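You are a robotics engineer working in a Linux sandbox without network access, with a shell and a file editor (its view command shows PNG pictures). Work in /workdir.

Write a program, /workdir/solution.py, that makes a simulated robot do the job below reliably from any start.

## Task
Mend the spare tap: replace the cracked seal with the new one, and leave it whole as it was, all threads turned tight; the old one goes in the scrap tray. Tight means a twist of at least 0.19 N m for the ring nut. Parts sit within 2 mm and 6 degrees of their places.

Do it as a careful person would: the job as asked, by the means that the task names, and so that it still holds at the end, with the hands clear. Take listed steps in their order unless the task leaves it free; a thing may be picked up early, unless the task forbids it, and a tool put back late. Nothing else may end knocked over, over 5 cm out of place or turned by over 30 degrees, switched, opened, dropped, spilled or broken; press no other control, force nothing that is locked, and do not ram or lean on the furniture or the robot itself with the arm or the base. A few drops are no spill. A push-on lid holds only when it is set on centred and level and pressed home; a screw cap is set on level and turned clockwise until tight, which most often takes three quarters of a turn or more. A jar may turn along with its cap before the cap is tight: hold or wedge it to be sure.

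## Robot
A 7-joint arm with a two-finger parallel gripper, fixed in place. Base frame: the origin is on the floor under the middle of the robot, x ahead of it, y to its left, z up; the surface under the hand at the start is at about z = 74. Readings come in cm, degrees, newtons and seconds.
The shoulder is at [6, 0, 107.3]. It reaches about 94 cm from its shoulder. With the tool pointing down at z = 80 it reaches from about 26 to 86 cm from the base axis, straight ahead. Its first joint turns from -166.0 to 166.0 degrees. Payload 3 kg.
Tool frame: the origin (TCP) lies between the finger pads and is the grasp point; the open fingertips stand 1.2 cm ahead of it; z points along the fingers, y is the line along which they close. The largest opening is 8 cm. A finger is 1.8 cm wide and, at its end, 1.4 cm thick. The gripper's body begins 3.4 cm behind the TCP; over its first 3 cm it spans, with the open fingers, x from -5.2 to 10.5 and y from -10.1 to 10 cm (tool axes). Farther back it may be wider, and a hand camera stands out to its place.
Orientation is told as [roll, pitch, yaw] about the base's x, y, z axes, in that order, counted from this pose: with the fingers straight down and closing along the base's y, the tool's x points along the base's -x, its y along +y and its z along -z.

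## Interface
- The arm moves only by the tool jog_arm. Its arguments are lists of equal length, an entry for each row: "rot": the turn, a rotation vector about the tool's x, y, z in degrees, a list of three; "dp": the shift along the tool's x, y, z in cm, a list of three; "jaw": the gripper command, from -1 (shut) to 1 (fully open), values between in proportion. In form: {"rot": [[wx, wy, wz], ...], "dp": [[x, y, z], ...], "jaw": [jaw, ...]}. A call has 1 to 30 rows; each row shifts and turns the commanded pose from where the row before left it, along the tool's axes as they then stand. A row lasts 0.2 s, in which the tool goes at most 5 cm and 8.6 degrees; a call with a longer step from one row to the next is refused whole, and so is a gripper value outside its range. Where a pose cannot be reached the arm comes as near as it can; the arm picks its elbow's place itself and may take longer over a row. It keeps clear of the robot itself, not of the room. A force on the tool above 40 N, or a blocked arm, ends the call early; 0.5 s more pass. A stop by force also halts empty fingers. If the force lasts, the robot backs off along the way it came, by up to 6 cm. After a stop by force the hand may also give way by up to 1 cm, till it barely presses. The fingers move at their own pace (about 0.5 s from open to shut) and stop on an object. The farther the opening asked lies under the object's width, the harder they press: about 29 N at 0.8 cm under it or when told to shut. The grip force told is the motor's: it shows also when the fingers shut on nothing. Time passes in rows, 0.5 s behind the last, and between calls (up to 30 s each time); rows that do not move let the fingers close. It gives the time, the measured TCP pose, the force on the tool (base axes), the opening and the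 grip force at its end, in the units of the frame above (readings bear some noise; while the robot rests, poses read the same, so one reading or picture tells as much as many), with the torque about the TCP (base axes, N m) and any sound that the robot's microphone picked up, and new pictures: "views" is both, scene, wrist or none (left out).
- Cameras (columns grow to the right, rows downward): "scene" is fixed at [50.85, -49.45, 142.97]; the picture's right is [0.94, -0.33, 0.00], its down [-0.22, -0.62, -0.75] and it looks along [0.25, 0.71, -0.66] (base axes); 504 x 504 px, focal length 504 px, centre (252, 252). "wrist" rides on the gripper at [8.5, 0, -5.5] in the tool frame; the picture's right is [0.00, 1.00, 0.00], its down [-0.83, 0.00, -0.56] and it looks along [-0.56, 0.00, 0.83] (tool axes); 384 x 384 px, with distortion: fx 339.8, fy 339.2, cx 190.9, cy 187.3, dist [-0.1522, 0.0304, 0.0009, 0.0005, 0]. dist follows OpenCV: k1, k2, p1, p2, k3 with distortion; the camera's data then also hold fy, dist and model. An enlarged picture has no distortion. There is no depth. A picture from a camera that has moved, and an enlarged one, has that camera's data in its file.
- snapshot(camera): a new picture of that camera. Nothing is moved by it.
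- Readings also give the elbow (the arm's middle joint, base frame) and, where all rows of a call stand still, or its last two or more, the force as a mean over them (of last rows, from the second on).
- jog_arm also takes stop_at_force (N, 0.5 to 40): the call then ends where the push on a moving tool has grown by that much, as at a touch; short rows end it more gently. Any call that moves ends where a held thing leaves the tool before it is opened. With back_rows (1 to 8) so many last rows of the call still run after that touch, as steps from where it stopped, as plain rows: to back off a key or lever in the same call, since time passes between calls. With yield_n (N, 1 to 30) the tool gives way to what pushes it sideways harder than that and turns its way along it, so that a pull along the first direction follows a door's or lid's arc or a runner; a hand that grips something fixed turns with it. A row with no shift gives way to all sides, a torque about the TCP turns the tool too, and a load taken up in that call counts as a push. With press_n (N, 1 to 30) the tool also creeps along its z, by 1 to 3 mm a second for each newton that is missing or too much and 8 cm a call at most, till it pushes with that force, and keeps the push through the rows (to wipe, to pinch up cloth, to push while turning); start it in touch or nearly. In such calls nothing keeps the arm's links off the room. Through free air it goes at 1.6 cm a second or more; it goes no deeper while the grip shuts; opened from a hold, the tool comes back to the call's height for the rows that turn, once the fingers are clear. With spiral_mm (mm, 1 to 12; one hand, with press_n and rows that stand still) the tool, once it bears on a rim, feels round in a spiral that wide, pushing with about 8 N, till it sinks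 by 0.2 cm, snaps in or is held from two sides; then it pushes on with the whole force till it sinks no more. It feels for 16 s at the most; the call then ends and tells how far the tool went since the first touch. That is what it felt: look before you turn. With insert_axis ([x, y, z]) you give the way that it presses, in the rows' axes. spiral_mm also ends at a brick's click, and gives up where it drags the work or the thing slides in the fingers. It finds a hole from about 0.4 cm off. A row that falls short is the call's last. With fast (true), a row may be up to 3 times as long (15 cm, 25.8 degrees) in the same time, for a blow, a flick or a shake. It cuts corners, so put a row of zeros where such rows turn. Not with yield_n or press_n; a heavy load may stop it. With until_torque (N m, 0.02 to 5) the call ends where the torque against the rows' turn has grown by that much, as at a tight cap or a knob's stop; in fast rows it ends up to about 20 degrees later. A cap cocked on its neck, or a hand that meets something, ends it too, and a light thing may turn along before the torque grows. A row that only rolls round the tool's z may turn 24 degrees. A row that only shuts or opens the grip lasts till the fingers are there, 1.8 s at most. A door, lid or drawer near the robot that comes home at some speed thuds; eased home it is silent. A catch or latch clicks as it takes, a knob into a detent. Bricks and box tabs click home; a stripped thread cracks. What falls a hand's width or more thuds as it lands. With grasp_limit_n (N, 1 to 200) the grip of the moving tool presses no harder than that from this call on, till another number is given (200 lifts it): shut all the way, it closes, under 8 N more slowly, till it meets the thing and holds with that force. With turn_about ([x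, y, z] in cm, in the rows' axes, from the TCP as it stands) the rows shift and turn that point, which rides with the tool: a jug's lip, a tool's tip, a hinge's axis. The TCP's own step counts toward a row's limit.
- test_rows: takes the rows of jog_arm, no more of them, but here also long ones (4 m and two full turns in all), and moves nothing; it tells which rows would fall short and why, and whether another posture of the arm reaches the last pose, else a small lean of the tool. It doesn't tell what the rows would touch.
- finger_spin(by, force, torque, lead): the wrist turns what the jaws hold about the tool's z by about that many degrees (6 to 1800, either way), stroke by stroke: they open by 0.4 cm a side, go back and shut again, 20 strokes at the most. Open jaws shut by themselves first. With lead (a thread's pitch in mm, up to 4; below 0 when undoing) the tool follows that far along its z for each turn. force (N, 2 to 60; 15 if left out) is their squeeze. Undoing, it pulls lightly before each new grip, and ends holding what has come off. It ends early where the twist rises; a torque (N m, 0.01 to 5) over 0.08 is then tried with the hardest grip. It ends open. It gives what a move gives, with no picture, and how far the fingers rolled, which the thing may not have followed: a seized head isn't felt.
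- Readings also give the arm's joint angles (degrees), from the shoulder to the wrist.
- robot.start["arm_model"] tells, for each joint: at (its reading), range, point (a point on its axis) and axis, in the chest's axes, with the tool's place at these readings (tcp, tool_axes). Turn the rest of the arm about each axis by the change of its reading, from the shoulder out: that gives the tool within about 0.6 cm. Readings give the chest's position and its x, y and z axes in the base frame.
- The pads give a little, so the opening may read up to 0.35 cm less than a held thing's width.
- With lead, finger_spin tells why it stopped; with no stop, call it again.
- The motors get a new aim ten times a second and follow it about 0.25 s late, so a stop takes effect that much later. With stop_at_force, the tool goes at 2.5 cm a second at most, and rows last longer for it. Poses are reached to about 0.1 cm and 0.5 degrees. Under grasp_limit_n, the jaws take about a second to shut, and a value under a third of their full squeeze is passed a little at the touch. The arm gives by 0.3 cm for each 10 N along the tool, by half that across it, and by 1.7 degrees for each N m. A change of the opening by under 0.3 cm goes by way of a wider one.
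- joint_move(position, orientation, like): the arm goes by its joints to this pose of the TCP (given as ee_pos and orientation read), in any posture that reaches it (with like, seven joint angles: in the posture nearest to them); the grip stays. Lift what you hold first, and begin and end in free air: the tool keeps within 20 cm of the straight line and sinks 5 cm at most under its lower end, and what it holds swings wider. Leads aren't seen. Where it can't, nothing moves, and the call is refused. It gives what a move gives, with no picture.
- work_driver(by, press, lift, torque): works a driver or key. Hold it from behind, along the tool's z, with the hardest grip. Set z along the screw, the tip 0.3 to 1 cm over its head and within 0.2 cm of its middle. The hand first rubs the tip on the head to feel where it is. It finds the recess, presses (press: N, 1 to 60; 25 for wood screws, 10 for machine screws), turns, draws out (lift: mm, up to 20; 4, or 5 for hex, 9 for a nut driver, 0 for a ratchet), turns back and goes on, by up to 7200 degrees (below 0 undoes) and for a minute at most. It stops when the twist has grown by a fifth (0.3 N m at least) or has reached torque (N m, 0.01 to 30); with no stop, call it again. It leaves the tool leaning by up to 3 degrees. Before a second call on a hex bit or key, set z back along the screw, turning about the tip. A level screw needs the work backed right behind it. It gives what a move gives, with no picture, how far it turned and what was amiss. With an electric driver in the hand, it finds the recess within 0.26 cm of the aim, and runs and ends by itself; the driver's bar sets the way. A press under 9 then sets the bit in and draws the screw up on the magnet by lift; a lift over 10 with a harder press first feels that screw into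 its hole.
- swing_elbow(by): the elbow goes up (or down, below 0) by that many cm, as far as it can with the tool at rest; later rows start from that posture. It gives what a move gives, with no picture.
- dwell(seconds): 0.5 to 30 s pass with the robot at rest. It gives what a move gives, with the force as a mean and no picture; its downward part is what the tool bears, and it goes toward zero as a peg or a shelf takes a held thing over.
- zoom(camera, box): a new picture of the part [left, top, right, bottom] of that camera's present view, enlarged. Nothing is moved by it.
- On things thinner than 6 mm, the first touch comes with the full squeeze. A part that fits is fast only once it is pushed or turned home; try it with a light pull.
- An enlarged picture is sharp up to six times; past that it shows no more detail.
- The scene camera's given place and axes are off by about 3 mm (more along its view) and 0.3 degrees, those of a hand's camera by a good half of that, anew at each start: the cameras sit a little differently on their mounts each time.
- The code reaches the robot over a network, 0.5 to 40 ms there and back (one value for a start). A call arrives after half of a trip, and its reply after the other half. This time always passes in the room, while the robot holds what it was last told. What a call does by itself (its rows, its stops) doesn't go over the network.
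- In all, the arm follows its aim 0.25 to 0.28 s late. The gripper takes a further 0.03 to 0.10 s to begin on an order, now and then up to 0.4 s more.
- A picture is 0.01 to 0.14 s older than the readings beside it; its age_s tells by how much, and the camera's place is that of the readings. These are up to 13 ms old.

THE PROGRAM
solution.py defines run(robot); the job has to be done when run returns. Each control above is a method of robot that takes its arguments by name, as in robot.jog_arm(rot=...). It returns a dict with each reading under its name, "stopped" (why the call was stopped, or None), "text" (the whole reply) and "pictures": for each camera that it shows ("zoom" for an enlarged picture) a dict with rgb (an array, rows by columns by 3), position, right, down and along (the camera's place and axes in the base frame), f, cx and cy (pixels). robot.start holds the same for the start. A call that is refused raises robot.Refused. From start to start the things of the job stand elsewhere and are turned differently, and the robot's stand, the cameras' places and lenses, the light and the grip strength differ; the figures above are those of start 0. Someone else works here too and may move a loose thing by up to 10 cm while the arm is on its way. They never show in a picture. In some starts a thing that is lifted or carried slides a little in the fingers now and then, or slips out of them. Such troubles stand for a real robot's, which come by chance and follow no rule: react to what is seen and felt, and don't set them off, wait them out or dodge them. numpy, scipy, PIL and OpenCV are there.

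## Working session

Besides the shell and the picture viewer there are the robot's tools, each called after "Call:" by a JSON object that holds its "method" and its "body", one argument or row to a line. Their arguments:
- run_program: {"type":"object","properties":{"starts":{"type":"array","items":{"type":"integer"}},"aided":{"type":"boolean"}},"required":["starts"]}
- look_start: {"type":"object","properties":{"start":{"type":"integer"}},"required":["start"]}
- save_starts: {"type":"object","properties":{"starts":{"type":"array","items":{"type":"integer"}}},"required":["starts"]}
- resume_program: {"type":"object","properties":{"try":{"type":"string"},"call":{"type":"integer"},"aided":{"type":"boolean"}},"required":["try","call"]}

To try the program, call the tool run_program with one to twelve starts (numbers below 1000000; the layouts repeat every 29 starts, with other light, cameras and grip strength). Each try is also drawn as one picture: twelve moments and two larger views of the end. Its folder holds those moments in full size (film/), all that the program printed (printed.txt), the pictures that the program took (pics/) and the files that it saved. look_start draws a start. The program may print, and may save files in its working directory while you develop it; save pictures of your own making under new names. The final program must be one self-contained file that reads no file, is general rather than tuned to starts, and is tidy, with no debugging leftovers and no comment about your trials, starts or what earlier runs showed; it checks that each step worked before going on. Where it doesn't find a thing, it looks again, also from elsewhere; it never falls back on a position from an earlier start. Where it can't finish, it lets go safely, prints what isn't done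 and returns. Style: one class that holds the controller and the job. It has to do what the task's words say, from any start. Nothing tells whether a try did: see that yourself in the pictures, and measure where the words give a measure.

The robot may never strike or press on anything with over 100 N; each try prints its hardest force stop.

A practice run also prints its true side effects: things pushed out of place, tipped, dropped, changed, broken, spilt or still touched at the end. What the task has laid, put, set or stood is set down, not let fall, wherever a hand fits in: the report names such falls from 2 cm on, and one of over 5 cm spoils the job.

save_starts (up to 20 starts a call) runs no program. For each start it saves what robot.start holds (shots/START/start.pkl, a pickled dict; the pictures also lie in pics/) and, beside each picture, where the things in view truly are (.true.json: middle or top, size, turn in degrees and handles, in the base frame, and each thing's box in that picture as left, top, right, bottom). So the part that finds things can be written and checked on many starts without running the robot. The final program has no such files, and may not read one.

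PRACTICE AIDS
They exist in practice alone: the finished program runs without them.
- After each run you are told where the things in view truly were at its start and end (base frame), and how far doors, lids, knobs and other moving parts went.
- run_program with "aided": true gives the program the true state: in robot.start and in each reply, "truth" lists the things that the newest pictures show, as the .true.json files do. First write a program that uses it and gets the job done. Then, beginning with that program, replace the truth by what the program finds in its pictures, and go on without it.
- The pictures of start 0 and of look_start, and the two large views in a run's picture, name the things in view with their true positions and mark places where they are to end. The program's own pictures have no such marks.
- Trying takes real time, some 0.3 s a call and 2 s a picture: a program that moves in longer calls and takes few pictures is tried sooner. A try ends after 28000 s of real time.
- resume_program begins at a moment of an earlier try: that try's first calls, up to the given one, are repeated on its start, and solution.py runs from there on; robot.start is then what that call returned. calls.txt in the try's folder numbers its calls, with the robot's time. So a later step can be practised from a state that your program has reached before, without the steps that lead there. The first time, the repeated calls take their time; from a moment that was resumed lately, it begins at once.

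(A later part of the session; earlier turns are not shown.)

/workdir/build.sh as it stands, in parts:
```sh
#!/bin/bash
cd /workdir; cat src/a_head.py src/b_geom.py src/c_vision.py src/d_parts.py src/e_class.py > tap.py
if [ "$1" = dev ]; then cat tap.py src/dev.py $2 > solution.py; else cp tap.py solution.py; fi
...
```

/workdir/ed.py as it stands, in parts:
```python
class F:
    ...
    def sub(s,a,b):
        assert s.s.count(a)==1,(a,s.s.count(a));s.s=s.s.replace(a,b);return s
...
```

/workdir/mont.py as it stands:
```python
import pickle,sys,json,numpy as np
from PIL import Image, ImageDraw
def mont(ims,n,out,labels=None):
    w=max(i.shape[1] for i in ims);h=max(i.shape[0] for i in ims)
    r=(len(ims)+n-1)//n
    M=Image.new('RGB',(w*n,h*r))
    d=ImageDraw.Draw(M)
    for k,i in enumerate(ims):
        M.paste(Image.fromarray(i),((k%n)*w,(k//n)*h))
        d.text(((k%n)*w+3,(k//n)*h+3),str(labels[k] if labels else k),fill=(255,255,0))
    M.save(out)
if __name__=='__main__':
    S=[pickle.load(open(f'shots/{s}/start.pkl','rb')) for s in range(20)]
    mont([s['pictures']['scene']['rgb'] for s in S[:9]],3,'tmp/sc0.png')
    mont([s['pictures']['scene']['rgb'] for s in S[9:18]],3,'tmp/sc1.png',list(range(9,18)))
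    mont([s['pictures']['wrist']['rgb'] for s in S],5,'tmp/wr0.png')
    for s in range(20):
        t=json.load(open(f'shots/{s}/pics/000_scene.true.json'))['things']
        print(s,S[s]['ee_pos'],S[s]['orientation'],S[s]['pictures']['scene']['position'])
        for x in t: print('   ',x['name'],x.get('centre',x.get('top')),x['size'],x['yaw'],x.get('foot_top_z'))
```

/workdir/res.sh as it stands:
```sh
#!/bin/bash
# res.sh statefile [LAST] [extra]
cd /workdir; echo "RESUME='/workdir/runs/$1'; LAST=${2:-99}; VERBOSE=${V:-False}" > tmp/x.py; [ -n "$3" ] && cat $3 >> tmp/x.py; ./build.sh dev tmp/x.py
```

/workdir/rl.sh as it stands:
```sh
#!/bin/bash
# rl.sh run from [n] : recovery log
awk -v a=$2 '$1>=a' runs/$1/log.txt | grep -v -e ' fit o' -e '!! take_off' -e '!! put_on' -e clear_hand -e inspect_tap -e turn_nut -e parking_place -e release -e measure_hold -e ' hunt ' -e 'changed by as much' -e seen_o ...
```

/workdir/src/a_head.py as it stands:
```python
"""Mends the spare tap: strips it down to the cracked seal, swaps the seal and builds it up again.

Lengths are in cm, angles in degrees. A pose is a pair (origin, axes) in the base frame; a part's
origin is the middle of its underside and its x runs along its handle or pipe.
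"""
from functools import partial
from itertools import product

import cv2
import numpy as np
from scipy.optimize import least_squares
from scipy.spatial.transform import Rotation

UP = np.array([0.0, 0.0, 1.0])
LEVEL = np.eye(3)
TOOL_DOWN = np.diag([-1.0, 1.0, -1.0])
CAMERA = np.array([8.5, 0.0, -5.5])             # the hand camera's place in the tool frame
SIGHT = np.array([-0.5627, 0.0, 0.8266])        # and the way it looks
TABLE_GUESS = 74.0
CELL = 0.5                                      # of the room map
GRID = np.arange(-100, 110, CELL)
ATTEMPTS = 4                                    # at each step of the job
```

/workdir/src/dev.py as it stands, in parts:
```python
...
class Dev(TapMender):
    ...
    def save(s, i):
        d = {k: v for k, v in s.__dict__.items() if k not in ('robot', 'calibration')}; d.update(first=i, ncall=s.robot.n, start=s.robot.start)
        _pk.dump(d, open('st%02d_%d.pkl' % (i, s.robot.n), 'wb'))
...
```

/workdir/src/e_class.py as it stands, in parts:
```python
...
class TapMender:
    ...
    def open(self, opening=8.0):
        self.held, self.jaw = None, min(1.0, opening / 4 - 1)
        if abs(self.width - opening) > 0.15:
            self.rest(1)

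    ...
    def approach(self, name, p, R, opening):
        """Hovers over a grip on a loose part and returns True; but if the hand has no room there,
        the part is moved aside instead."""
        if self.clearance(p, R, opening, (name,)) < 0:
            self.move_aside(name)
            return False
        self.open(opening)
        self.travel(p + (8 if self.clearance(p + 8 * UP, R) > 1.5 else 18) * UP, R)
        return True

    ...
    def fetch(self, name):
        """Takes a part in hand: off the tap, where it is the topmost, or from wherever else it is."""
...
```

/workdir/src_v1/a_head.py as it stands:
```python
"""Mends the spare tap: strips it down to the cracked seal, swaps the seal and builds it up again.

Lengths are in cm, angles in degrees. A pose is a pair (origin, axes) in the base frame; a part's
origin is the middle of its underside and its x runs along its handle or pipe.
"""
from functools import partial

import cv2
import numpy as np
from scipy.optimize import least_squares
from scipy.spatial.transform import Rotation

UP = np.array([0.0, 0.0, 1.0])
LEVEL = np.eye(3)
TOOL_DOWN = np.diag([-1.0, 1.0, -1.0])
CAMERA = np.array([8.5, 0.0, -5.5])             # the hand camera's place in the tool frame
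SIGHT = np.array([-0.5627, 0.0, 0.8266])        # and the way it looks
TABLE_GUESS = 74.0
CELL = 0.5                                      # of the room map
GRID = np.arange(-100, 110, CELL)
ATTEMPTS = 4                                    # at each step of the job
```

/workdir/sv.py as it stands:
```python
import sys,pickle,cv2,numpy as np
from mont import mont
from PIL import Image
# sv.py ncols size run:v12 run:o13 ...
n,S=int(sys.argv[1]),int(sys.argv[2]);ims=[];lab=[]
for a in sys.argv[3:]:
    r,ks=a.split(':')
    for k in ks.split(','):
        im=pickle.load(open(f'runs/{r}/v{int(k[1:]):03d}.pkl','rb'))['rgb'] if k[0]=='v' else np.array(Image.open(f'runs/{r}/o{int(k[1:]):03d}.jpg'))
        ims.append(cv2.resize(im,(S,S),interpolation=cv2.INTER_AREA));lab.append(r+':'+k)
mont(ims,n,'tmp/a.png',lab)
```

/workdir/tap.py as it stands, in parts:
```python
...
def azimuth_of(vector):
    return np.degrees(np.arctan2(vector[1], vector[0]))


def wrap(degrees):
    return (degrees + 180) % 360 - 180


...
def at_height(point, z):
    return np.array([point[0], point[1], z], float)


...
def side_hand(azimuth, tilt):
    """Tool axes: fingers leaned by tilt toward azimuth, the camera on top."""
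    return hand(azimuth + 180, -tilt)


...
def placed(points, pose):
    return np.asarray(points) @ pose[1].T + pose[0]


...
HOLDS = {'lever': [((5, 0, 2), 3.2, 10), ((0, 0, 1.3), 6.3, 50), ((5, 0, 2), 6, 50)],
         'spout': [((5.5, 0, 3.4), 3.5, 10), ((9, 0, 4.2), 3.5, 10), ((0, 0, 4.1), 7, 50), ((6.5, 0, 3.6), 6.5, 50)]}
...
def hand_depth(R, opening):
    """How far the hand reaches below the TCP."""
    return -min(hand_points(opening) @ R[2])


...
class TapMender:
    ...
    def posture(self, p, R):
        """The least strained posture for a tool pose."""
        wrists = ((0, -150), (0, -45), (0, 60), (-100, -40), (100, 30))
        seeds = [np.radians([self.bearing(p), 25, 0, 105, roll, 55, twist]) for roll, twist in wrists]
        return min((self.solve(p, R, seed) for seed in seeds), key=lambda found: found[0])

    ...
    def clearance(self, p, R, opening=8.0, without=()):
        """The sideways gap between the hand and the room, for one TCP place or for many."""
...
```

```bash
cd /workdir; ./rl.sh 034_start4 60 150 | grep -v -e confirm -e new_things -e lay_out | cut -c1-150; echo; ./rl.sh 034_start7 60 150| grep -v -e confirm -e new_things -e lay_out | cut -c1-150
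```

```text
 94.7 LAID lever cramped
 117.5 match lever [21, 22] 0.53/0 0.34/180 0.19/90 0.26/90 o007
 117.5 examine lever [70.11 33.94 74.02] True [69.68 31.12 74.02] az 67.8 lean 0 TRUE [70.8, 33.6, 75.4] yaw 157.0 tilt 0 [74.0, 76.8] 
 167.1 take_off lever ===== 
 205.7 LAID cover cramped
 227.4 match cover [31, 32] 0.57/0 0.51/180 0.22/90 o017
 227.4 examine cover [63.57 31.51 74.02] True [63.69 31.17 74.02] az 0.0 lean 0 TRUE [63.7, 31.1, 74.7] yaw 68.0 tilt 0 [74.0, 75.4] 
 227.4 !! move_aside RuntimeError('the cover lies where the hand cannot get at it')
 245.2 !! move_aside RuntimeError('the cover lies where the hand cannot get at it')
 255.9 !! move_aside RuntimeError('the cover lies where the hand cannot get at it')

 91.2 LAID lever cramped
 112.1 match lever [21, 22] 0.56/0 0.41/180 0.23/90 0.25/90 o007
 112.1 examine lever [11.75 55.75 73.98] True [14.52 55.91 73.98] az 178.2 lean 0 TRUE [11.8, 56.0, 75.4] yaw -92.0 tilt 0 [74.0, 76.8] 
 149.6 seize lever w 1.58 tcp [ 9.54 56.04 75.99] F [0.3, -1.0, -0.1] q [81, 34, 5, 123, -7, 23, -87] 
 169.2 move_aside lever 
 184.7 match lever [24, 25] 0.56/0 0.37/180 0.24/90 0.20/90 o009
 184.7 examine lever [22.75 43.25 73.98] True [23.04 45.93 73.98] az -91.6 lean 0 TRUE [22.9, 43.2, 75.4] yaw -1.0 tilt 0 [74.0, 76.8] 
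 221.5 take_off lever ===== 
 258.4 LAID cover cramped
 278.4 match cover [34, 35] 0.54/0 0.51/180 0.23/90 o019
 278.4 examine cover [-4.5 65.25 73.98] True [-4.84 65.28 73.98] az 0.0 lean 0 TRUE [-4.9, 65.3, 74.7] yaw 168.0 tilt 0 [74.0, 75.4] 
 306.6 seize cover w 4.56 tcp [-4.83 65.28 75.32] F [-0.1, 0.7, -0.2] q [98, 47, 2, 98, -3, 35, 57] 
 327.9 move_aside cover 
 341.1 match cover [37, 38] 0.58/0 0.47/180 0.19/90 o021
 341.1 examine cover [42.5 55.25 73.98] True [43.01 55.78 73.98] az 0.0 lean 0 TRUE [42.9, 55.8, 74.7] yaw 138.0 tilt 0 [74.0, 75.4] 
 367.2 take_off cover ===== 
 480.1 take_off nut ===== 
 528.5 LAID spout side
 554.9 match spout [52, 53] 0.52/0 0.24/90 0.25/90 o037
 554.9 examine spout [60.15 50.73 73.98] True [61.89 51.88 73.98] az -145.8 lean 0 TRUE [56.6, 48.6, 77.2] yaw -57.0 tilt 0 [74.0, 80.4] 
 554.9 !! move_aside RuntimeError('the spout lies where the hand cannot get at it')
 554.9 !! dress_spout RuntimeError('the spout lies where the hand cannot get at it')
 577.4 !! move_aside RuntimeError('the spout lies where the hand cannot get at it')
 577.4 !! dress_spout RuntimeError('the spout lies where the hand cannot get at it')
 590.3 !! move_aside RuntimeError('the spout lies where the hand cannot get at it')
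 590.3 !! dress_spout RuntimeError('the spout lies where the hand cannot get at it')
```

```bash
cd /workdir && ls runs/034_start4/st* runs/034_start7/st05*; python3 sv.py 4 300 034_start4:v30,v31 034_start7:v51,v52; python3 - <<'E'
from PIL import Image
import glob
a=Image.open('/workdir/tmp/a.png'); o=Image.new('RGB',(1200,800)); o.paste(a,(0,0))
for k,(s,c) in enumerate(((4,(80,0,260,150)),(7,(0,40,200,240)))):
    m=Image.open(sorted(glob.glob(f'/workdir/runs/034_start{s}/map*'))[-1]).crop(c).resize((600,500),0); o.paste(m,(600*k,300))
o.save('/workdir/tmp/a.png')
E
```

```text
runs/034_start4/st00_0.pkl
runs/034_start4/st01_33.pkl
runs/034_start4/st02_33.pkl
runs/034_start4/st02_54.pkl
runs/034_start4/st03_108.pkl
runs/034_start4/st03_125.pkl
runs/034_start4/st03_130.pkl
runs/034_start4/st03_134.pkl
runs/034_start4/st03_88.pkl
runs/034_start4/st04_134.pkl
runs/034_start7/st05_244.pkl
runs/034_start7/st05_269.pkl
runs/034_start7/st05_288.pkl
runs/034_start7/st05_293.pkl
runs/034_start7/st05_297.pkl
```

View /workdir/tmp/a.png

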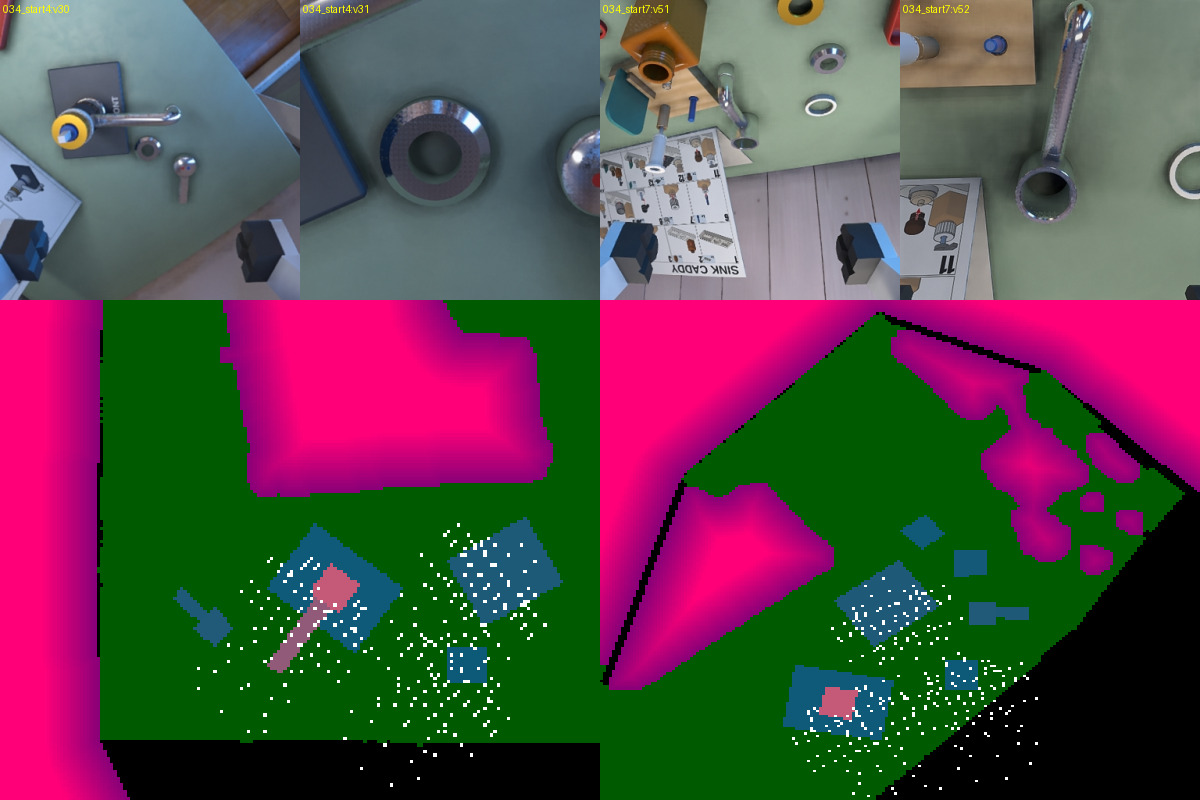

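```bash
cd /workdir && cat > off.py <<'E'
import pickle, numpy as np, tap
from tap import *
np.set_printoptions(precision=2, suppress=True, linewidth=200)
class Rb: 
    Refused = KeyError
def load(f, cls=TapMender):
    d = pickle.load(open('/workdir/runs/' + f, 'rb')); r = Rb(); r.start = d.pop('start'); s = cls(r); s.__dict__.update(d); return s
E
cat > t40.py <<'E'
from off import *
for f, name in (('034_start4/st03_125.pkl', 'cover'), ('034_start7/st05_288.pkl', 'spout')):
    s = load(f); origin, axes = s.poses[name]
    for point, opening, skew in HOLDS.get(name, [((0, 0, 0.7), 6.7, 90), ((0,0,0.7), 5.7, 90)]):
        p = placed(point, (origin, axes)); out = []
        for swing, tilt, lift in product(np.arange(0, 360, 22.5), (0, 22, 44, 60), (0,)):
            R = side_hand(azimuth_of(axes[:, 0]) + swing, tilt)
            if abs(wrap(2 * swing)) <= 2 * skew:
                q = at_height(p, max(p[2] + lift, s.table + 0.2 + hand_depth(R, opening)))
                out.append((round(float(s.clearance(q, R, opening, (name,))), 1), swing, tilt, round(s.posture(q, R)[0], 1)))
        print(name, point, opening, sorted(out)[::-1][:4])
E
python3 t40.py
```

```text
cover (0, 0, 0.7) 6.7 [(-0.7, np.float64(292.5), 60, np.float64(0.0)), (-0.7, np.float64(292.5), 22, np.float64(0.0)), (-0.7, np.float64(67.5), 0, np.float64(0.5)), (-1.0, np.float64(337.5), 44, np.float64(0.0))]
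cover (0, 0, 0.7) 5.7 [(-0.7, np.float64(292.5), 60, np.float64(0.0)), (-0.7, np.float64(292.5), 22, np.float64(0.0)), (-0.7, np.float64(202.5), 60, inf), (-0.7, np.float64(67.5), 0, np.float64(0.5))]
spout (5.5, 0, 3.4) 3.5 [(-1.8, np.float64(0.0), 22, np.float64(0.1)), (-3.2, np.float64(0.0), 44, inf), (-3.5, np.float64(180.0), 0, np.float64(0.1)), (-3.5, np.float64(0.0), 0, np.float64(0.0))]
spout (9, 0, 4.2) 3.5 [(-3.2, np.float64(0.0), 60, inf), (-3.9, np.float64(0.0), 44, inf), (-4.9, np.float64(0.0), 22, np.float64(0.0)), (-6.0, np.float64(180.0), 0, np.float64(0.1))]
spout (0, 0, 4.1) 7 [(-1.4, np.float64(337.5), 0, np.float64(0.0)), (-2.1, np.float64(180.0), 22, np.float64(0.0)), (-2.1, np.float64(45.0), 60, inf), (-2.2, np.float64(157.5), 0, np.float64(0.0))]
spout (6.5, 0, 3.6) 6.5 [(-0.7, np.float64(45.0), 60, inf), (-1.5, np.float64(45.0), 44, inf), (-2.1, np.float64(22.5), 44, inf), (-2.5, np.float64(202.5), 0, np.float64(0.2))]
```

```bash
cd /workdir && PYTHONPATH=. python3 - <<'E'
from ed import F
F('e_class.py').sub("""        if self.clearance(p, R, opening, (name,)) < 0:
            raise""","""        if self.clearance(p, R, opening, (name,)) < -MAP_MARGIN:
            raise""").save()
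F('a_head.py').sub("GRID = ", "MAP_MARGIN = 2.0                                # how much larger than life things may be on it\nGRID = ").save()
E
cp -r src src_v2; ./build.sh dev
```

```text
(no output)
```

Call:
{"method": "run_program", "body": {
  "starts": [29,30,31,32,33,34,35,36,37,38,39,40],
  "aided": true
}}

```text
start 29: the program ran to its end; ended at 802 s after 538 calls; force stops 0; side effects: none; picture: runs/035_start29/film.png
truly, at the start (base frame, cm): tap body middle [76.7, 27.7, 82.2], turned -39.0 degrees; new seal middle [69.3, -14.1, 74.5], turned -44.0 degrees; tap spout middle [72.7, 22.9, 82.7], turned -39.0 degrees; glide ring middle [76.6, 27.7, 85.0], turned -39.0 degrees; cover ring middle [76.7, 27.7, 87.9], turned -39.0 degrees; tap lever middle [74.9, 25.6, 90.0], turned -39.0 degrees; ring nut middle [76.7, 27.7, 86.4], turned -39.0 degrees; cracked seal middle [76.7, 27.7, 79.0], turned -39.0 degrees; scrap top [71.7, 8.6, 74.4], turned 107.0 degrees
truly, at the end (base frame, cm): tap body middle [76.7, 27.7, 82.2], turned -39.0 degrees; new seal middle [76.7, 27.7, 79.0], turned -27.0 degrees; tap spout middle [72.7, 23.1, 82.7], turned -41.0 degrees; glide ring middle [76.7, 27.7, 85.0], turned -41.0 degrees; cover ring middle [76.7, 27.6, 87.9], turned -40.0 degrees; tap lever middle [74.9, 25.6, 90.0], turned -39.0 degrees; ring nut middle [76.7, 27.7, 86.4], turned -113.0 degrees; cracked seal middle [71.1, 8.8, 74.9], turned -24.0 degrees; scrap top [71.8, 8.6, 74.4], turned 107.0 degrees; scrap tray middle [71.8, 8.6, 75.2], turned 107.0 degrees; leaflet middle [103.9, 10.2, 87.3], turned -93.0 degrees
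Trying to take off the nut: the nut sticks on the tap
While emptying the hand: the nut sticks on the tap
Trying to put back the cover: the fingers shut to 0.0 cm instead of on the cover
Trying to put back the cover: the cover left the fingers
The tap is whole again with its new seal, and the old seal lies in the tray.

start 30: the program ran to its end; ended at 627 s after 395 calls; force stops 0; side effects: none; picture: runs/035_start30/film.png
truly, at the start (base frame, cm): tap body middle [66.1, 26.8, 82.2], turned -121.0 degrees; new seal middle [68.5, 3.3, 74.5], turned 135.0 degrees; tap spout middle [60.8, 30.0, 82.7], turned -121.0 degrees; glide ring middle [66.0, 26.8, 85.0], turned -121.0 degrees; cover ring middle [66.1, 26.8, 87.9], turned -121.0 degrees; tap lever middle [63.7, 28.2, 90.0], turned -121.0 degrees; ring nut middle [66.1, 26.8, 86.4], turned -121.0 degrees; cracked seal middle [66.1, 26.8, 79.0], turned -121.0 degrees; scrap top [48.4, 15.0, 74.4], turned 179.0 degrees
truly, at the end (base frame, cm): tap body middle [66.1, 26.8, 82.2], turned -121.0 degrees; new seal middle [66.1, 26.8, 79.0], turned 137.0 degrees; tap spout middle [60.9, 30.0, 82.7], turned -122.0 degrees; glide ring middle [66.1, 26.7, 85.0], turned -122.0 degrees; cover ring middle [66.0, 26.8, 87.9], turned -121.0 degrees; tap lever middle [63.7, 28.2, 90.0], turned -121.0 degrees; ring nut middle [66.1, 26.8, 86.4], turned 3.0 degrees; cracked seal middle [47.8, 15.3, 74.9], turned -109.0 degrees; scrap top [48.5, 15.0, 74.4], turned 179.0 degrees; leaflet middle [91.4, 23.5, 87.3], turned -91.0 degrees; scrap tray middle [48.5, 15.0, 75.2], turned 179.0 degrees
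The tap is whole again with its new seal, and the old seal lies in the tray.

start 31: the program ran to its end; ended at 611 s after 387 calls; force stops 0; side effects: none; picture: runs/035_start31/film.png
truly, at the start (base frame, cm): tap body middle [74.8, 8.5, 82.2], turned -93.0 degrees; new seal middle [61.6, -10.3, 74.5], turned 31.0 degrees; tap spout middle [68.5, 8.8, 82.7], turned -93.0 degrees; glide ring middle [74.7, 8.5, 85.0], turned -93.0 degrees; cover ring middle [74.7, 8.5, 87.9], turned -93.0 degrees; tap lever middle [72.0, 8.6, 90.0], turned -93.0 degrees; ring nut middle [74.7, 8.5, 86.4], turned -93.0 degrees; cracked seal middle [74.7, 8.5, 79.0], turned -93.0 degrees; scrap top [74.4, -12.1, 74.4], turned 107.0 degrees
truly, at the end (base frame, cm): tap body middle [74.8, 8.5, 82.2], turned -93.0 degrees; new seal middle [74.8, 8.4, 79.0], turned -74.0 degrees; tap spout middle [68.6, 8.9, 82.7], turned -95.0 degrees; glide ring middle [74.8, 8.4, 85.0], turned -96.0 degrees; cover ring middle [74.7, 8.4, 87.9], turned -73.0 degrees; tap lever middle [72.0, 8.7, 90.0], turned -93.0 degrees; ring nut middle [74.8, 8.5, 86.4], turned -3.0 degrees; cracked seal middle [74.1, -11.3, 74.9], turned -81.0 degrees; scrap top [74.4, -12.1, 74.4], turned 107.0 degrees; leaflet middle [97.0, -1.1, 87.3], turned -95.0 degrees; scrap tray middle [74.4, -12.1, 75.2], turned 107.0 degrees
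The tap is whole again with its new seal, and the old seal lies in the tray.

start 32: the program ran to its end; ended at 669 s after 418 calls; force stops 0; side effects: none; picture: runs/035_start32/film.png
truly, at the start (base frame, cm): tap body middle [64.4, 17.5, 82.2], turned -24.0 degrees; new seal middle [45.5, -3.1, 74.5], turned 83.0 degrees; tap spout middle [61.9, 11.9, 82.7], turned -24.0 degrees; glide ring middle [64.4, 17.5, 85.0], turned -24.0 degrees; cover ring middle [64.4, 17.5, 87.9], turned -24.0 degrees; tap lever middle [63.3, 15.0, 90.0], turned -24.0 degrees; ring nut middle [64.4, 17.5, 86.4], turned -24.0 degrees; cracked seal middle [64.4, 17.5, 79.0], turned -24.0 degrees; scrap top [67.4, -0.6, 74.4], turned -167.0 degrees
truly, at the end (base frame, cm): tap body middle [64.4, 17.5, 82.2], turned -24.0 degrees; new seal middle [64.4, 17.5, 79.0], turned 125.0 degrees; tap spout middle [61.9, 12.0, 82.7], turned -25.0 degrees; glide ring middle [64.5, 17.5, 85.0], turned -27.0 degrees; cover ring middle [64.4, 17.5, 87.9], turned -24.0 degrees; tap lever middle [63.3, 15.0, 90.0], turned -24.0 degrees; ring nut middle [64.4, 17.5, 86.4], turned -4.0 degrees; cracked seal middle [66.8, -0.8, 74.9], turned 33.0 degrees; scrap top [67.5, -0.6, 74.4], turned -167.0 degrees; leaflet middle [88.5, 14.9, 87.3], turned -96.0 degrees; scrap tray middle [67.5, -0.6, 75.2], turned -167.0 degrees
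The tap is whole again with its new seal, and the old seal lies in the tray.

start 33: the program ran to its end; ended at 656 s after 432 calls; force stops 0; side effects: none; picture: runs/035_start33/film.png
truly, at the start (base frame, cm): tap body middle [66.6, 19.5, 82.2], turned -127.0 degrees; new seal middle [55.2, -0.2, 74.5], turned 50.0 degrees; tap spout middle [61.6, 23.2, 82.7], turned -127.0 degrees; glide ring middle [66.5, 19.5, 85.0], turned -127.0 degrees; cover ring middle [66.6, 19.5, 87.9], turned -127.0 degrees; tap lever middle [64.4, 21.1, 90.0], turned -127.0 degrees; ring nut middle [66.6, 19.5, 86.4], turned -127.0 degrees; cracked seal middle [66.6, 19.5, 79.0], turned -127.0 degrees; scrap top [68.8, -6.2, 74.4], turned -59.0 degrees
truly, at the end (base frame, cm): tap body middle [66.6, 19.5, 82.2], turned -127.0 degrees; new seal middle [66.6, 19.5, 79.0], turned 65.0 degrees; tap spout middle [61.8, 23.3, 82.7], turned -129.0 degrees; glide ring middle [66.6, 19.4, 85.0], turned -128.0 degrees; cover ring middle [66.6, 19.5, 87.9], turned -165.0 degrees; tap lever middle [64.4, 21.2, 90.0], turned -127.0 degrees; ring nut middle [66.6, 19.5, 86.4], turned -129.0 degrees; cracked seal middle [68.5, -5.6, 74.9], turned -135.0 degrees; scrap top [68.8, -6.2, 74.4], turned -59.0 degrees; leaflet middle [91.8, 10.5, 87.3], turned -86.0 degrees; scrap tray middle [68.8, -6.2, 75.2], turned -59.0 degrees
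The tap is whole again with its new seal, and the old seal lies in the tray.

start 34: the program ran to its end; ended at 592 s after 372 calls; force stops 0; side effects: none; picture: runs/035_start34/film.png
truly, at the start (base frame, cm): tap body middle [68.1, 20.6, 82.2], turned -145.0 degrees; new seal middle [51.6, 1.3, 74.5], turned 147.0 degrees; tap spout middle [64.5, 25.6, 82.7], turned -145.0 degrees; glide ring middle [68.1, 20.6, 85.0], turned -145.0 degrees; cover ring middle [68.1, 20.6, 87.9], turned -145.0 degrees; tap lever middle [66.5, 22.8, 90.0], turned -145.0 degrees; ring nut middle [68.1, 20.6, 86.4], turned -145.0 degrees; cracked seal middle [68.1, 20.6, 79.0], turned -145.0 degrees; scrap top [64.9, -6.2, 74.4], turned -117.0 degrees; scrap tray middle [64.9, -6.2, 75.2], turned -117.0 degrees; soap bottle middle [60.0, -29.0, 79.4], turned -90.0 degrees; pump collar middle [51.0, -32.0, 75.4], turned -90.0 degrees; pump spring middle [68.0, -35.3, 76.7], turned -90.0 degrees
truly, at the end (base frame, cm): tap body middle [68.1, 20.6, 82.2], turned -144.0 degrees; new seal middle [68.1, 20.6, 79.0], turned 167.0 degrees; tap spout middle [64.6, 25.6, 82.7], turned -145.0 degrees; glide ring middle [68.1, 20.5, 85.0], turned -146.0 degrees; cover ring middle [68.1, 20.6, 87.9], turned -145.0 degrees; tap lever middle [66.5, 22.8, 90.0], turned -144.0 degrees; ring nut middle [68.1, 20.6, 86.4], turned -56.0 degrees; cracked seal middle [64.5, -5.6, 74.9], turned -153.0 degrees; scrap top [64.9, -6.2, 74.4], turned -117.0 degrees; leaflet middle [97.3, 17.5, 87.3], turned -83.0 degrees; scrap tray middle [64.9, -6.2, 75.2], turned -117.0 degrees
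The tap is whole again with its new seal, and the old seal lies in the tray.

start 35: the program ran to its end; ended at 680 s after 444 calls; force stops 0; side effects: none; picture: runs/035_start35/film.png
truly, at the start (base frame, cm): tap body middle [76.6, 3.6, 82.2], turned -122.0 degrees; new seal middle [57.7, 11.7, 74.5], turned 100.0 degrees; tap spout middle [71.4, 7.0, 82.7], turned -122.0 degrees; glide ring middle [76.6, 3.7, 85.0], turned -122.0 degrees; cover ring middle [76.6, 3.6, 87.9], turned -122.0 degrees; tap lever middle [74.3, 5.1, 90.0], turned -122.0 degrees; ring nut middle [76.6, 3.6, 86.4], turned -122.0 degrees; cracked seal middle [76.6, 3.6, 79.0], turned -122.0 degrees; scrap top [71.2, -21.3, 74.4], turned -69.0 degrees
truly, at the end (base frame, cm): tap body middle [76.6, 3.7, 82.2], turned -122.0 degrees; new seal middle [76.6, 3.7, 79.0], turned 85.0 degrees; tap spout middle [71.5, 7.0, 82.7], turned -123.0 degrees; glide ring middle [76.7, 3.6, 85.0], turned -123.0 degrees; cover ring middle [76.6, 3.6, 87.9], turned -123.0 degrees; tap lever middle [74.3, 5.1, 90.0], turned -122.0 degrees; ring nut middle [76.6, 3.7, 86.4], turned 145.0 degrees; cracked seal middle [71.0, -20.7, 74.9], turned -141.0 degrees; scrap top [71.2, -21.3, 74.4], turned -69.0 degrees; leaflet middle [99.9, -3.6, 87.3], turned -95.0 degrees; scrap tray middle [71.2, -21.3, 75.2], turned -69.0 degrees
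Trying to fit the new seal: the fingers shut to 0.0 cm instead of on the new seal
The tap is whole again with its new seal, and the old seal lies in the tray.

start 36: the program ran to its end; ended at 23 s after 34 calls; force stops 0; side effects: none; picture: runs/035_start36/film.png
truly, at the start (base frame, cm): tap body middle [9.0, 69.9, 82.2], turned -100.0 degrees; new seal middle [14.8, 49.7, 74.5], turned 22.0 degrees; tap spout middle [2.9, 71.0, 82.7], turned -100.0 degrees; glide ring middle [8.9, 70.0, 85.0], turned -100.0 degrees; cover ring middle [9.0, 69.9, 87.9], turned -100.0 degrees; tap lever middle [6.3, 70.4, 90.0], turned -100.0 degrees; ring nut middle [9.0, 69.9, 86.4], turned -100.0 degrees; cracked seal middle [9.0, 69.9, 79.0], turned -100.0 degrees; scrap top [28.8, 61.8, 74.4], turned -57.0 degrees
truly, at the end (base frame, cm): tap body middle [9.0, 69.9, 82.2], turned -100.0 degrees; new seal middle [14.8, 49.7, 74.5], turned 22.0 degrees; tap spout middle [2.9, 71.0, 82.7], turned -100.0 degrees; glide ring middle [8.9, 70.0, 85.0], turned -100.0 degrees; cover ring middle [9.0, 69.9, 87.9], turned -100.0 degrees; tap lever middle [6.3, 70.4, 90.0], turned -100.0 degrees; ring nut middle [9.0, 69.9, 86.4], turned -100.0 degrees; cracked seal middle [9.0, 69.9, 79.0], turned -100.0 degrees; scrap top [28.8, 61.8, 74.4], turned -57.0 degrees
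Trying to find the tap: the arm cannot reach its place
Trying to find the tap: the arm cannot reach its place
Trying to find the tap: the arm cannot reach its place
Trying to find the tap: the arm cannot reach its place
Not done: find the tap; look the table over; take off the lever; take off the cover; take off the nut; take off the spout; put the old seal in the tray; fit the new seal; put back the spout; put back the nut; put back the cover; put back the lever

start 37: the program ran to its end; ended at 646 s after 410 calls; force stops 0; side effects: none; picture: runs/035_start37/film.png
truly, at the start (base frame, cm): tap body middle [52.7, 45.8, 82.2], turned -101.0 degrees; new seal middle [41.5, 25.6, 74.5], turned 12.0 degrees; tap spout middle [46.7, 47.0, 82.7], turned -101.0 degrees; glide ring middle [52.7, 45.8, 85.0], turned -101.0 degrees; cover ring middle [52.7, 45.8, 87.9], turned -101.0 degrees; tap lever middle [50.0, 46.4, 90.0], turned -101.0 degrees; ring nut middle [52.7, 45.8, 86.4], turned -101.0 degrees; cracked seal middle [52.7, 45.8, 79.0], turned -101.0 degrees; scrap top [56.9, 18.1, 74.4], turned -93.0 degrees; soap bottle middle [45.0, -4.0, 79.4], turned -90.0 degrees; scrap tray middle [56.9, 18.1, 75.2], turned -93.0 degrees; pump barrel middle [59.0, -15.5, 81.4], turned -90.0 degrees; pump spring middle [53.0, -10.3, 76.7], turned -90.0 degrees; sponge fin middle [52.2, -15.5, 79.9], turned -90.0 degrees; pump collar middle [36.0, -7.0, 75.4], turned -90.0 degrees; pump piston middle [59.0, -10.3, 77.5], turned -90.0 degrees
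truly, at the end (base frame, cm): tap body middle [52.7, 45.8, 82.2], turned -101.0 degrees; new seal middle [52.8, 45.8, 79.0], turned 17.0 degrees; tap spout middle [46.8, 47.2, 82.7], turned -103.0 degrees; glide ring middle [52.8, 45.7, 85.0], turned -102.0 degrees; cover ring middle [52.8, 45.8, 87.9], turned -102.0 degrees; tap lever middle [50.0, 46.4, 90.0], turned -101.0 degrees; ring nut middle [52.7, 45.8, 86.4], turned -122.0 degrees; cracked seal middle [56.1, 18.3, 74.9], turned -95.0 degrees; scrap top [56.9, 18.1, 74.4], turned -93.0 degrees; leaflet middle [79.1, 44.1, 87.3], turned -105.0 degrees; scrap tray middle [56.9, 18.1, 75.2], turned -93.0 degrees
The tap is whole again with its new seal, and the old seal lies in the tray.

start 38: the program ran to its end; ended at 606 s after 379 calls; force stops 0; side effects: none; picture: runs/035_start38/film.png
truly, at the start (base frame, cm): tap body middle [66.9, 21.7, 82.2], turned -72.0 degrees; new seal middle [50.2, 6.6, 74.5], turned -101.0 degrees; tap spout middle [61.0, 19.7, 82.7], turned -72.0 degrees; glide ring middle [66.8, 21.6, 85.0], turned -72.0 degrees; cover ring middle [66.9, 21.7, 87.9], turned -72.0 degrees; tap lever middle [64.2, 20.8, 90.0], turned -72.0 degrees; ring nut middle [66.9, 21.7, 86.4], turned -72.0 degrees; cracked seal middle [66.9, 21.7, 79.0], turned -72.0 degrees; scrap top [66.8, -4.0, 74.4], turned -126.0 degrees
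truly, at the end (base frame, cm): tap body middle [66.9, 21.7, 82.2], turned -72.0 degrees; new seal middle [66.8, 21.6, 79.0], turned 152.0 degrees; tap spout middle [61.1, 19.8, 82.7], turned -72.0 degrees; glide ring middle [66.9, 21.6, 85.0], turned -73.0 degrees; cover ring middle [66.9, 21.7, 87.9], turned -72.0 degrees; tap lever middle [64.2, 20.8, 90.0], turned -72.0 degrees; ring nut middle [66.9, 21.7, 86.4], turned -83.0 degrees; cracked seal middle [66.2, -3.4, 74.9], turned -63.0 degrees; scrap top [66.9, -4.0, 74.4], turned -126.0 degrees; leaflet middle [93.4, 16.7, 87.3], turned -96.0 degrees; scrap tray middle [66.9, -4.0, 75.2], turned -126.0 degrees
The tap is whole again with its new seal, and the old seal lies in the tray.

start 39: the program ran to its end; ended at 639 s after 408 calls; force stops 0; side effects: none; picture: runs/035_start39/film.png
truly, at the start (base frame, cm): tap body middle [71.8, 10.5, 82.2], turned -61.0 degrees; new seal middle [55.6, -10.6, 74.5], turned 96.0 degrees; tap spout middle [66.3, 7.5, 82.7], turned -61.0 degrees; glide ring middle [71.7, 10.5, 85.0], turned -61.0 degrees; cover ring middle [71.8, 10.5, 87.9], turned -61.0 degrees; tap lever middle [69.3, 9.2, 90.0], turned -61.0 degrees; ring nut middle [71.8, 10.5, 86.4], turned -61.0 degrees; cracked seal middle [71.8, 10.5, 79.0], turned -61.0 degrees; scrap top [69.6, -13.0, 74.4], turned 15.0 degrees
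truly, at the end (base frame, cm): tap body middle [71.8, 10.5, 82.2], turned -62.0 degrees; new seal middle [71.8, 10.5, 79.0], turned 6.0 degrees; tap spout middle [66.4, 7.5, 82.7], turned -62.0 degrees; glide ring middle [71.8, 10.5, 85.0], turned -62.0 degrees; cover ring middle [71.7, 10.5, 87.9], turned -42.0 degrees; tap lever middle [69.3, 9.1, 90.0], turned -62.0 degrees; ring nut middle [71.8, 10.5, 86.4], turned -34.0 degrees; cracked seal middle [69.4, -12.3, 74.9], turned -83.0 degrees; scrap top [69.6, -13.0, 74.4], turned 15.0 degrees; leaflet middle [96.3, 8.6, 87.3], turned -79.0 degrees; scrap tray middle [69.6, -13.0, 75.2], turned 15.0 degrees
The tap is whole again with its new seal, and the old seal lies in the tray.

start 40: the program ran to its end; ended at 605 s after 382 calls; force stops 0; side effects: none; picture: runs/035_start40/film.png
truly, at the start (base frame, cm): tap body middle [16.8, 66.2, 82.2], turned -104.0 degrees; new seal middle [28.7, 51.5, 74.5], turned 141.0 degrees; tap spout middle [10.7, 67.6, 82.7], turned -104.0 degrees; glide ring middle [16.7, 66.2, 85.0], turned -104.0 degrees; cover ring middle [16.8, 66.2, 87.9], turned -104.0 degrees; tap lever middle [14.1, 66.8, 90.0], turned -104.0 degrees; ring nut middle [16.8, 66.2, 86.4], turned -104.0 degrees; cracked seal middle [16.8, 66.2, 79.0], turned -104.0 degrees; scrap top [41.2, 60.5, 74.4], turned -34.0 degrees
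truly, at the end (base frame, cm): tap body middle [16.8, 66.2, 82.2], turned -104.0 degrees; new seal middle [16.8, 66.1, 79.0], turned 142.0 degrees; tap spout middle [10.8, 67.7, 82.7], turned -105.0 degrees; glide ring middle [16.8, 66.1, 85.0], turned -106.0 degrees; cover ring middle [16.8, 66.2, 87.9], turned -66.0 degrees; tap lever middle [14.1, 66.8, 90.0], turned -104.0 degrees; ring nut middle [16.8, 66.2, 86.4], turned -73.0 degrees; cracked seal middle [40.5, 60.5, 74.9], turned -108.0 degrees; scrap top [41.1, 60.5, 74.4], turned -34.0 degrees; scrap tray middle [41.1, 60.5, 75.2], turned -34.0 degrees; leaflet middle [48.8, 86.3, 87.3], turned -31.0 degrees
The tap is whole again with its new seal, and the old seal lies in the tray.
```

```bash
cd /workdir && ls && ls runs | tail -15 && cat runs/035_start36/log.txt | head -60
```

```text
base.py
build.sh
dims.py
ed.py
kin.py
lay.py
lg.sh
m.py
mk.sh
mont.py
off.py
pics
res.sh
rl.sh
runs
shots
solution.py
src
src_v1
src_v2
start0
sv.py
t1.py
t10.py
t11.py
t12.py
t13.py
t14.py
t15.py
t16.py
t17.py
t18.py
t19.py
t2.py
t20.py
t21.py
t22.py
t23.py
t24.py
t3.py
t30.py
t31.py
t32.py
t33.py
t4.py
t40.py
t5.py
t6.py
t7.py
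t8.py
t9.py
tap.py
tmp
vis.py
033_start27
034_start4
034_start7
035_start29
035_start30
035_start31
035_start32
035_start33
035_start34
035_start35
035_start36
035_start37
035_start38
035_start39
035_start40
   0.0  swing_over FAILED 
   6.3  swing_over FAILED 
   7.1  clear_hand  
   7.1  swing_over FAILED 
  11.9  swing_over FAILED 
  13.0  swing_over FAILED 
  13.8  clear_hand  
  15.9  swing_over FAILED 
  17.3  swing_over FAILED 
  18.1  clear_hand  
  18.1  swing_over FAILED 
  21.1  swing_over FAILED 
  22.2  swing_over FAILED 
  23.1  clear_hand  
```

```bash
cd /workdir && wc -l src/* && cat src/a_head.py src/b_geom.py
```

```text
    4 src/a0.py
   25 src/a_head.py
  102 src/b_geom.py
  161 src/c_vision.py
  242 src/d_parts.py
  141 src/dev.py
 1211 src/e_class.py
 1886 total
"""Mends the spare tap: strips it down to the cracked seal, swaps the seal and builds it up again.

Lengths are in cm, angles in degrees. A pose is a pair (origin, axes) in the base frame; a part's
origin is the middle of its underside and its x runs along its handle or pipe.
"""
from functools import partial
from itertools import product

import cv2
import numpy as np
from scipy.optimize import least_squares
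from scipy.spatial.transform import Rotation

UP = np.array([0.0, 0.0, 1.0])
LEVEL = np.eye(3)
TOOL_DOWN = np.diag([-1.0, 1.0, -1.0])
CAMERA = np.array([8.5, 0.0, -5.5])             # the hand camera's place in the tool frame
SIGHT = np.array([-0.5627, 0.0, 0.8266])        # and the way it looks
TABLE_GUESS = 74.0
CELL = 0.5                                      # of the room map
MAP_MARGIN = 2.0                                # how much larger than life things may be on it
GRID = np.arange(-100, 110, CELL)
ATTEMPTS = 4                                    # at each step of the job


# ---------------------------------------------------------------- geometry

def turn(axis, degrees):
    return Rotation.from_euler(axis, degrees, degrees=True).as_matrix()


def turn_about(axis, degrees):
    return Rotation.from_rotvec(degrees * np.asarray(axis), degrees=True).as_matrix()


def heading(azimuth):
    return turn('z', azimuth)[:, 0]


def azimuth_of(vector):
    return np.degrees(np.arctan2(vector[1], vector[0]))


def wrap(degrees):
    return (degrees + 180) % 360 - 180


def angle_between(a, b):
    return np.degrees(Rotation.from_matrix(a.T @ b).magnitude())


def lean_of(axes):
    """How far a part's own z is from upright, in degrees."""
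    return np.degrees(np.arccos(np.clip(axes[2, 2], -1, 1)))


def at_height(point, z):
    return np.array([point[0], point[1], z], float)


def hand(azimuth, tilt=0.0):
    """Tool axes: fingers down, leaned by tilt toward azimuth, the camera on the other side."""
    return turn('z', azimuth) @ turn('y', -tilt) @ TOOL_DOWN


def side_hand(azimuth, tilt):
    """Tool axes: fingers leaned by tilt toward azimuth, the camera on top."""
    return hand(azimuth + 180, -tilt)


def displaced(pose, frame, change):
    """A pose (origin, axes) shifted by change[:3] and turned by change[3:] along frame's axes."""
    spin = Rotation.from_rotvec(change[..., 3:] @ frame.T, degrees=True).as_matrix()
    return pose[0] + change[..., :3] @ frame.T, spin @ pose[1]


def placed(points, pose):
    return np.asarray(points) @ pose[1].T + pose[0]


def unit(vectors):
    return vectors / (np.linalg.norm(vectors, axis=-1, keepdims=True) + 1e-9)


def circle(radius, z, wall=0, count=40, centre=(0, 0), face=0):
    """Edge samples (point, tangent, facing, bulge). An edge of an outer (1) or inner (-1) wall,
    or of an upper (1) or lower (-1) face, shows only where that faces the camera."""
    a = np.linspace(0, 2 * np.pi, count, endpoint=False)
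    out = np.c_[np.cos(a), np.sin(a), 0 * a]
    return np.stack([out * radius + [*centre, z], np.cross(UP, out), unit(out * wall + face * UP), 0 * out], axis=1)


def segment(a, b, count, facing=(0, 0, 0), bulge=0):
    a, b = np.array(a, float), np.array(b, float)
    points = a + np.outer((np.arange(count) + 0.5) / count, b - a)
    return np.stack([points, 0 * points + unit(b - a), 0 * points + facing, 0 * points + bulge], axis=1)


def shifted(edges, shift):
    return edges + np.outer((1, 0, 0, 0), shift)


def faced(edges, facing):
    return edges + np.outer((0, 0, 1, 0), facing)


def rod(a, b, radius, count):
    """The two skylines of a round rod: its axis, bulged to either side as the camera sees it."""
    return np.concatenate([segment(a, b, count, bulge=side * radius) for side in (-1, 1)])


def drum(radius, top):
    """The rims and skylines of a cylinder."""
    return np.concatenate([circle(radius, 0, 1, face=-1), circle(radius, top, 1, face=1),
                           rod((0, 0, 0), (0, 0, top), 0.93 * radius, round(2 * top))])


def bore(radius, top):
    return np.concatenate([circle(radius, 0, face=-1), circle(radius, top, face=1)])


def rectangle(length, width, z, count, wall=0):
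    corners = [np.array([x * length / 2, y * width / 2, z]) for x, y in ((1, 1), (-1, 1), (-1, -1), (1, -1))]
    return np.concatenate([segment(a, b, count, wall * np.cross(b - a, UP) / np.linalg.norm(b - a))
                           for a, b in zip(corners, corners[1:] + corners[:1])])
```

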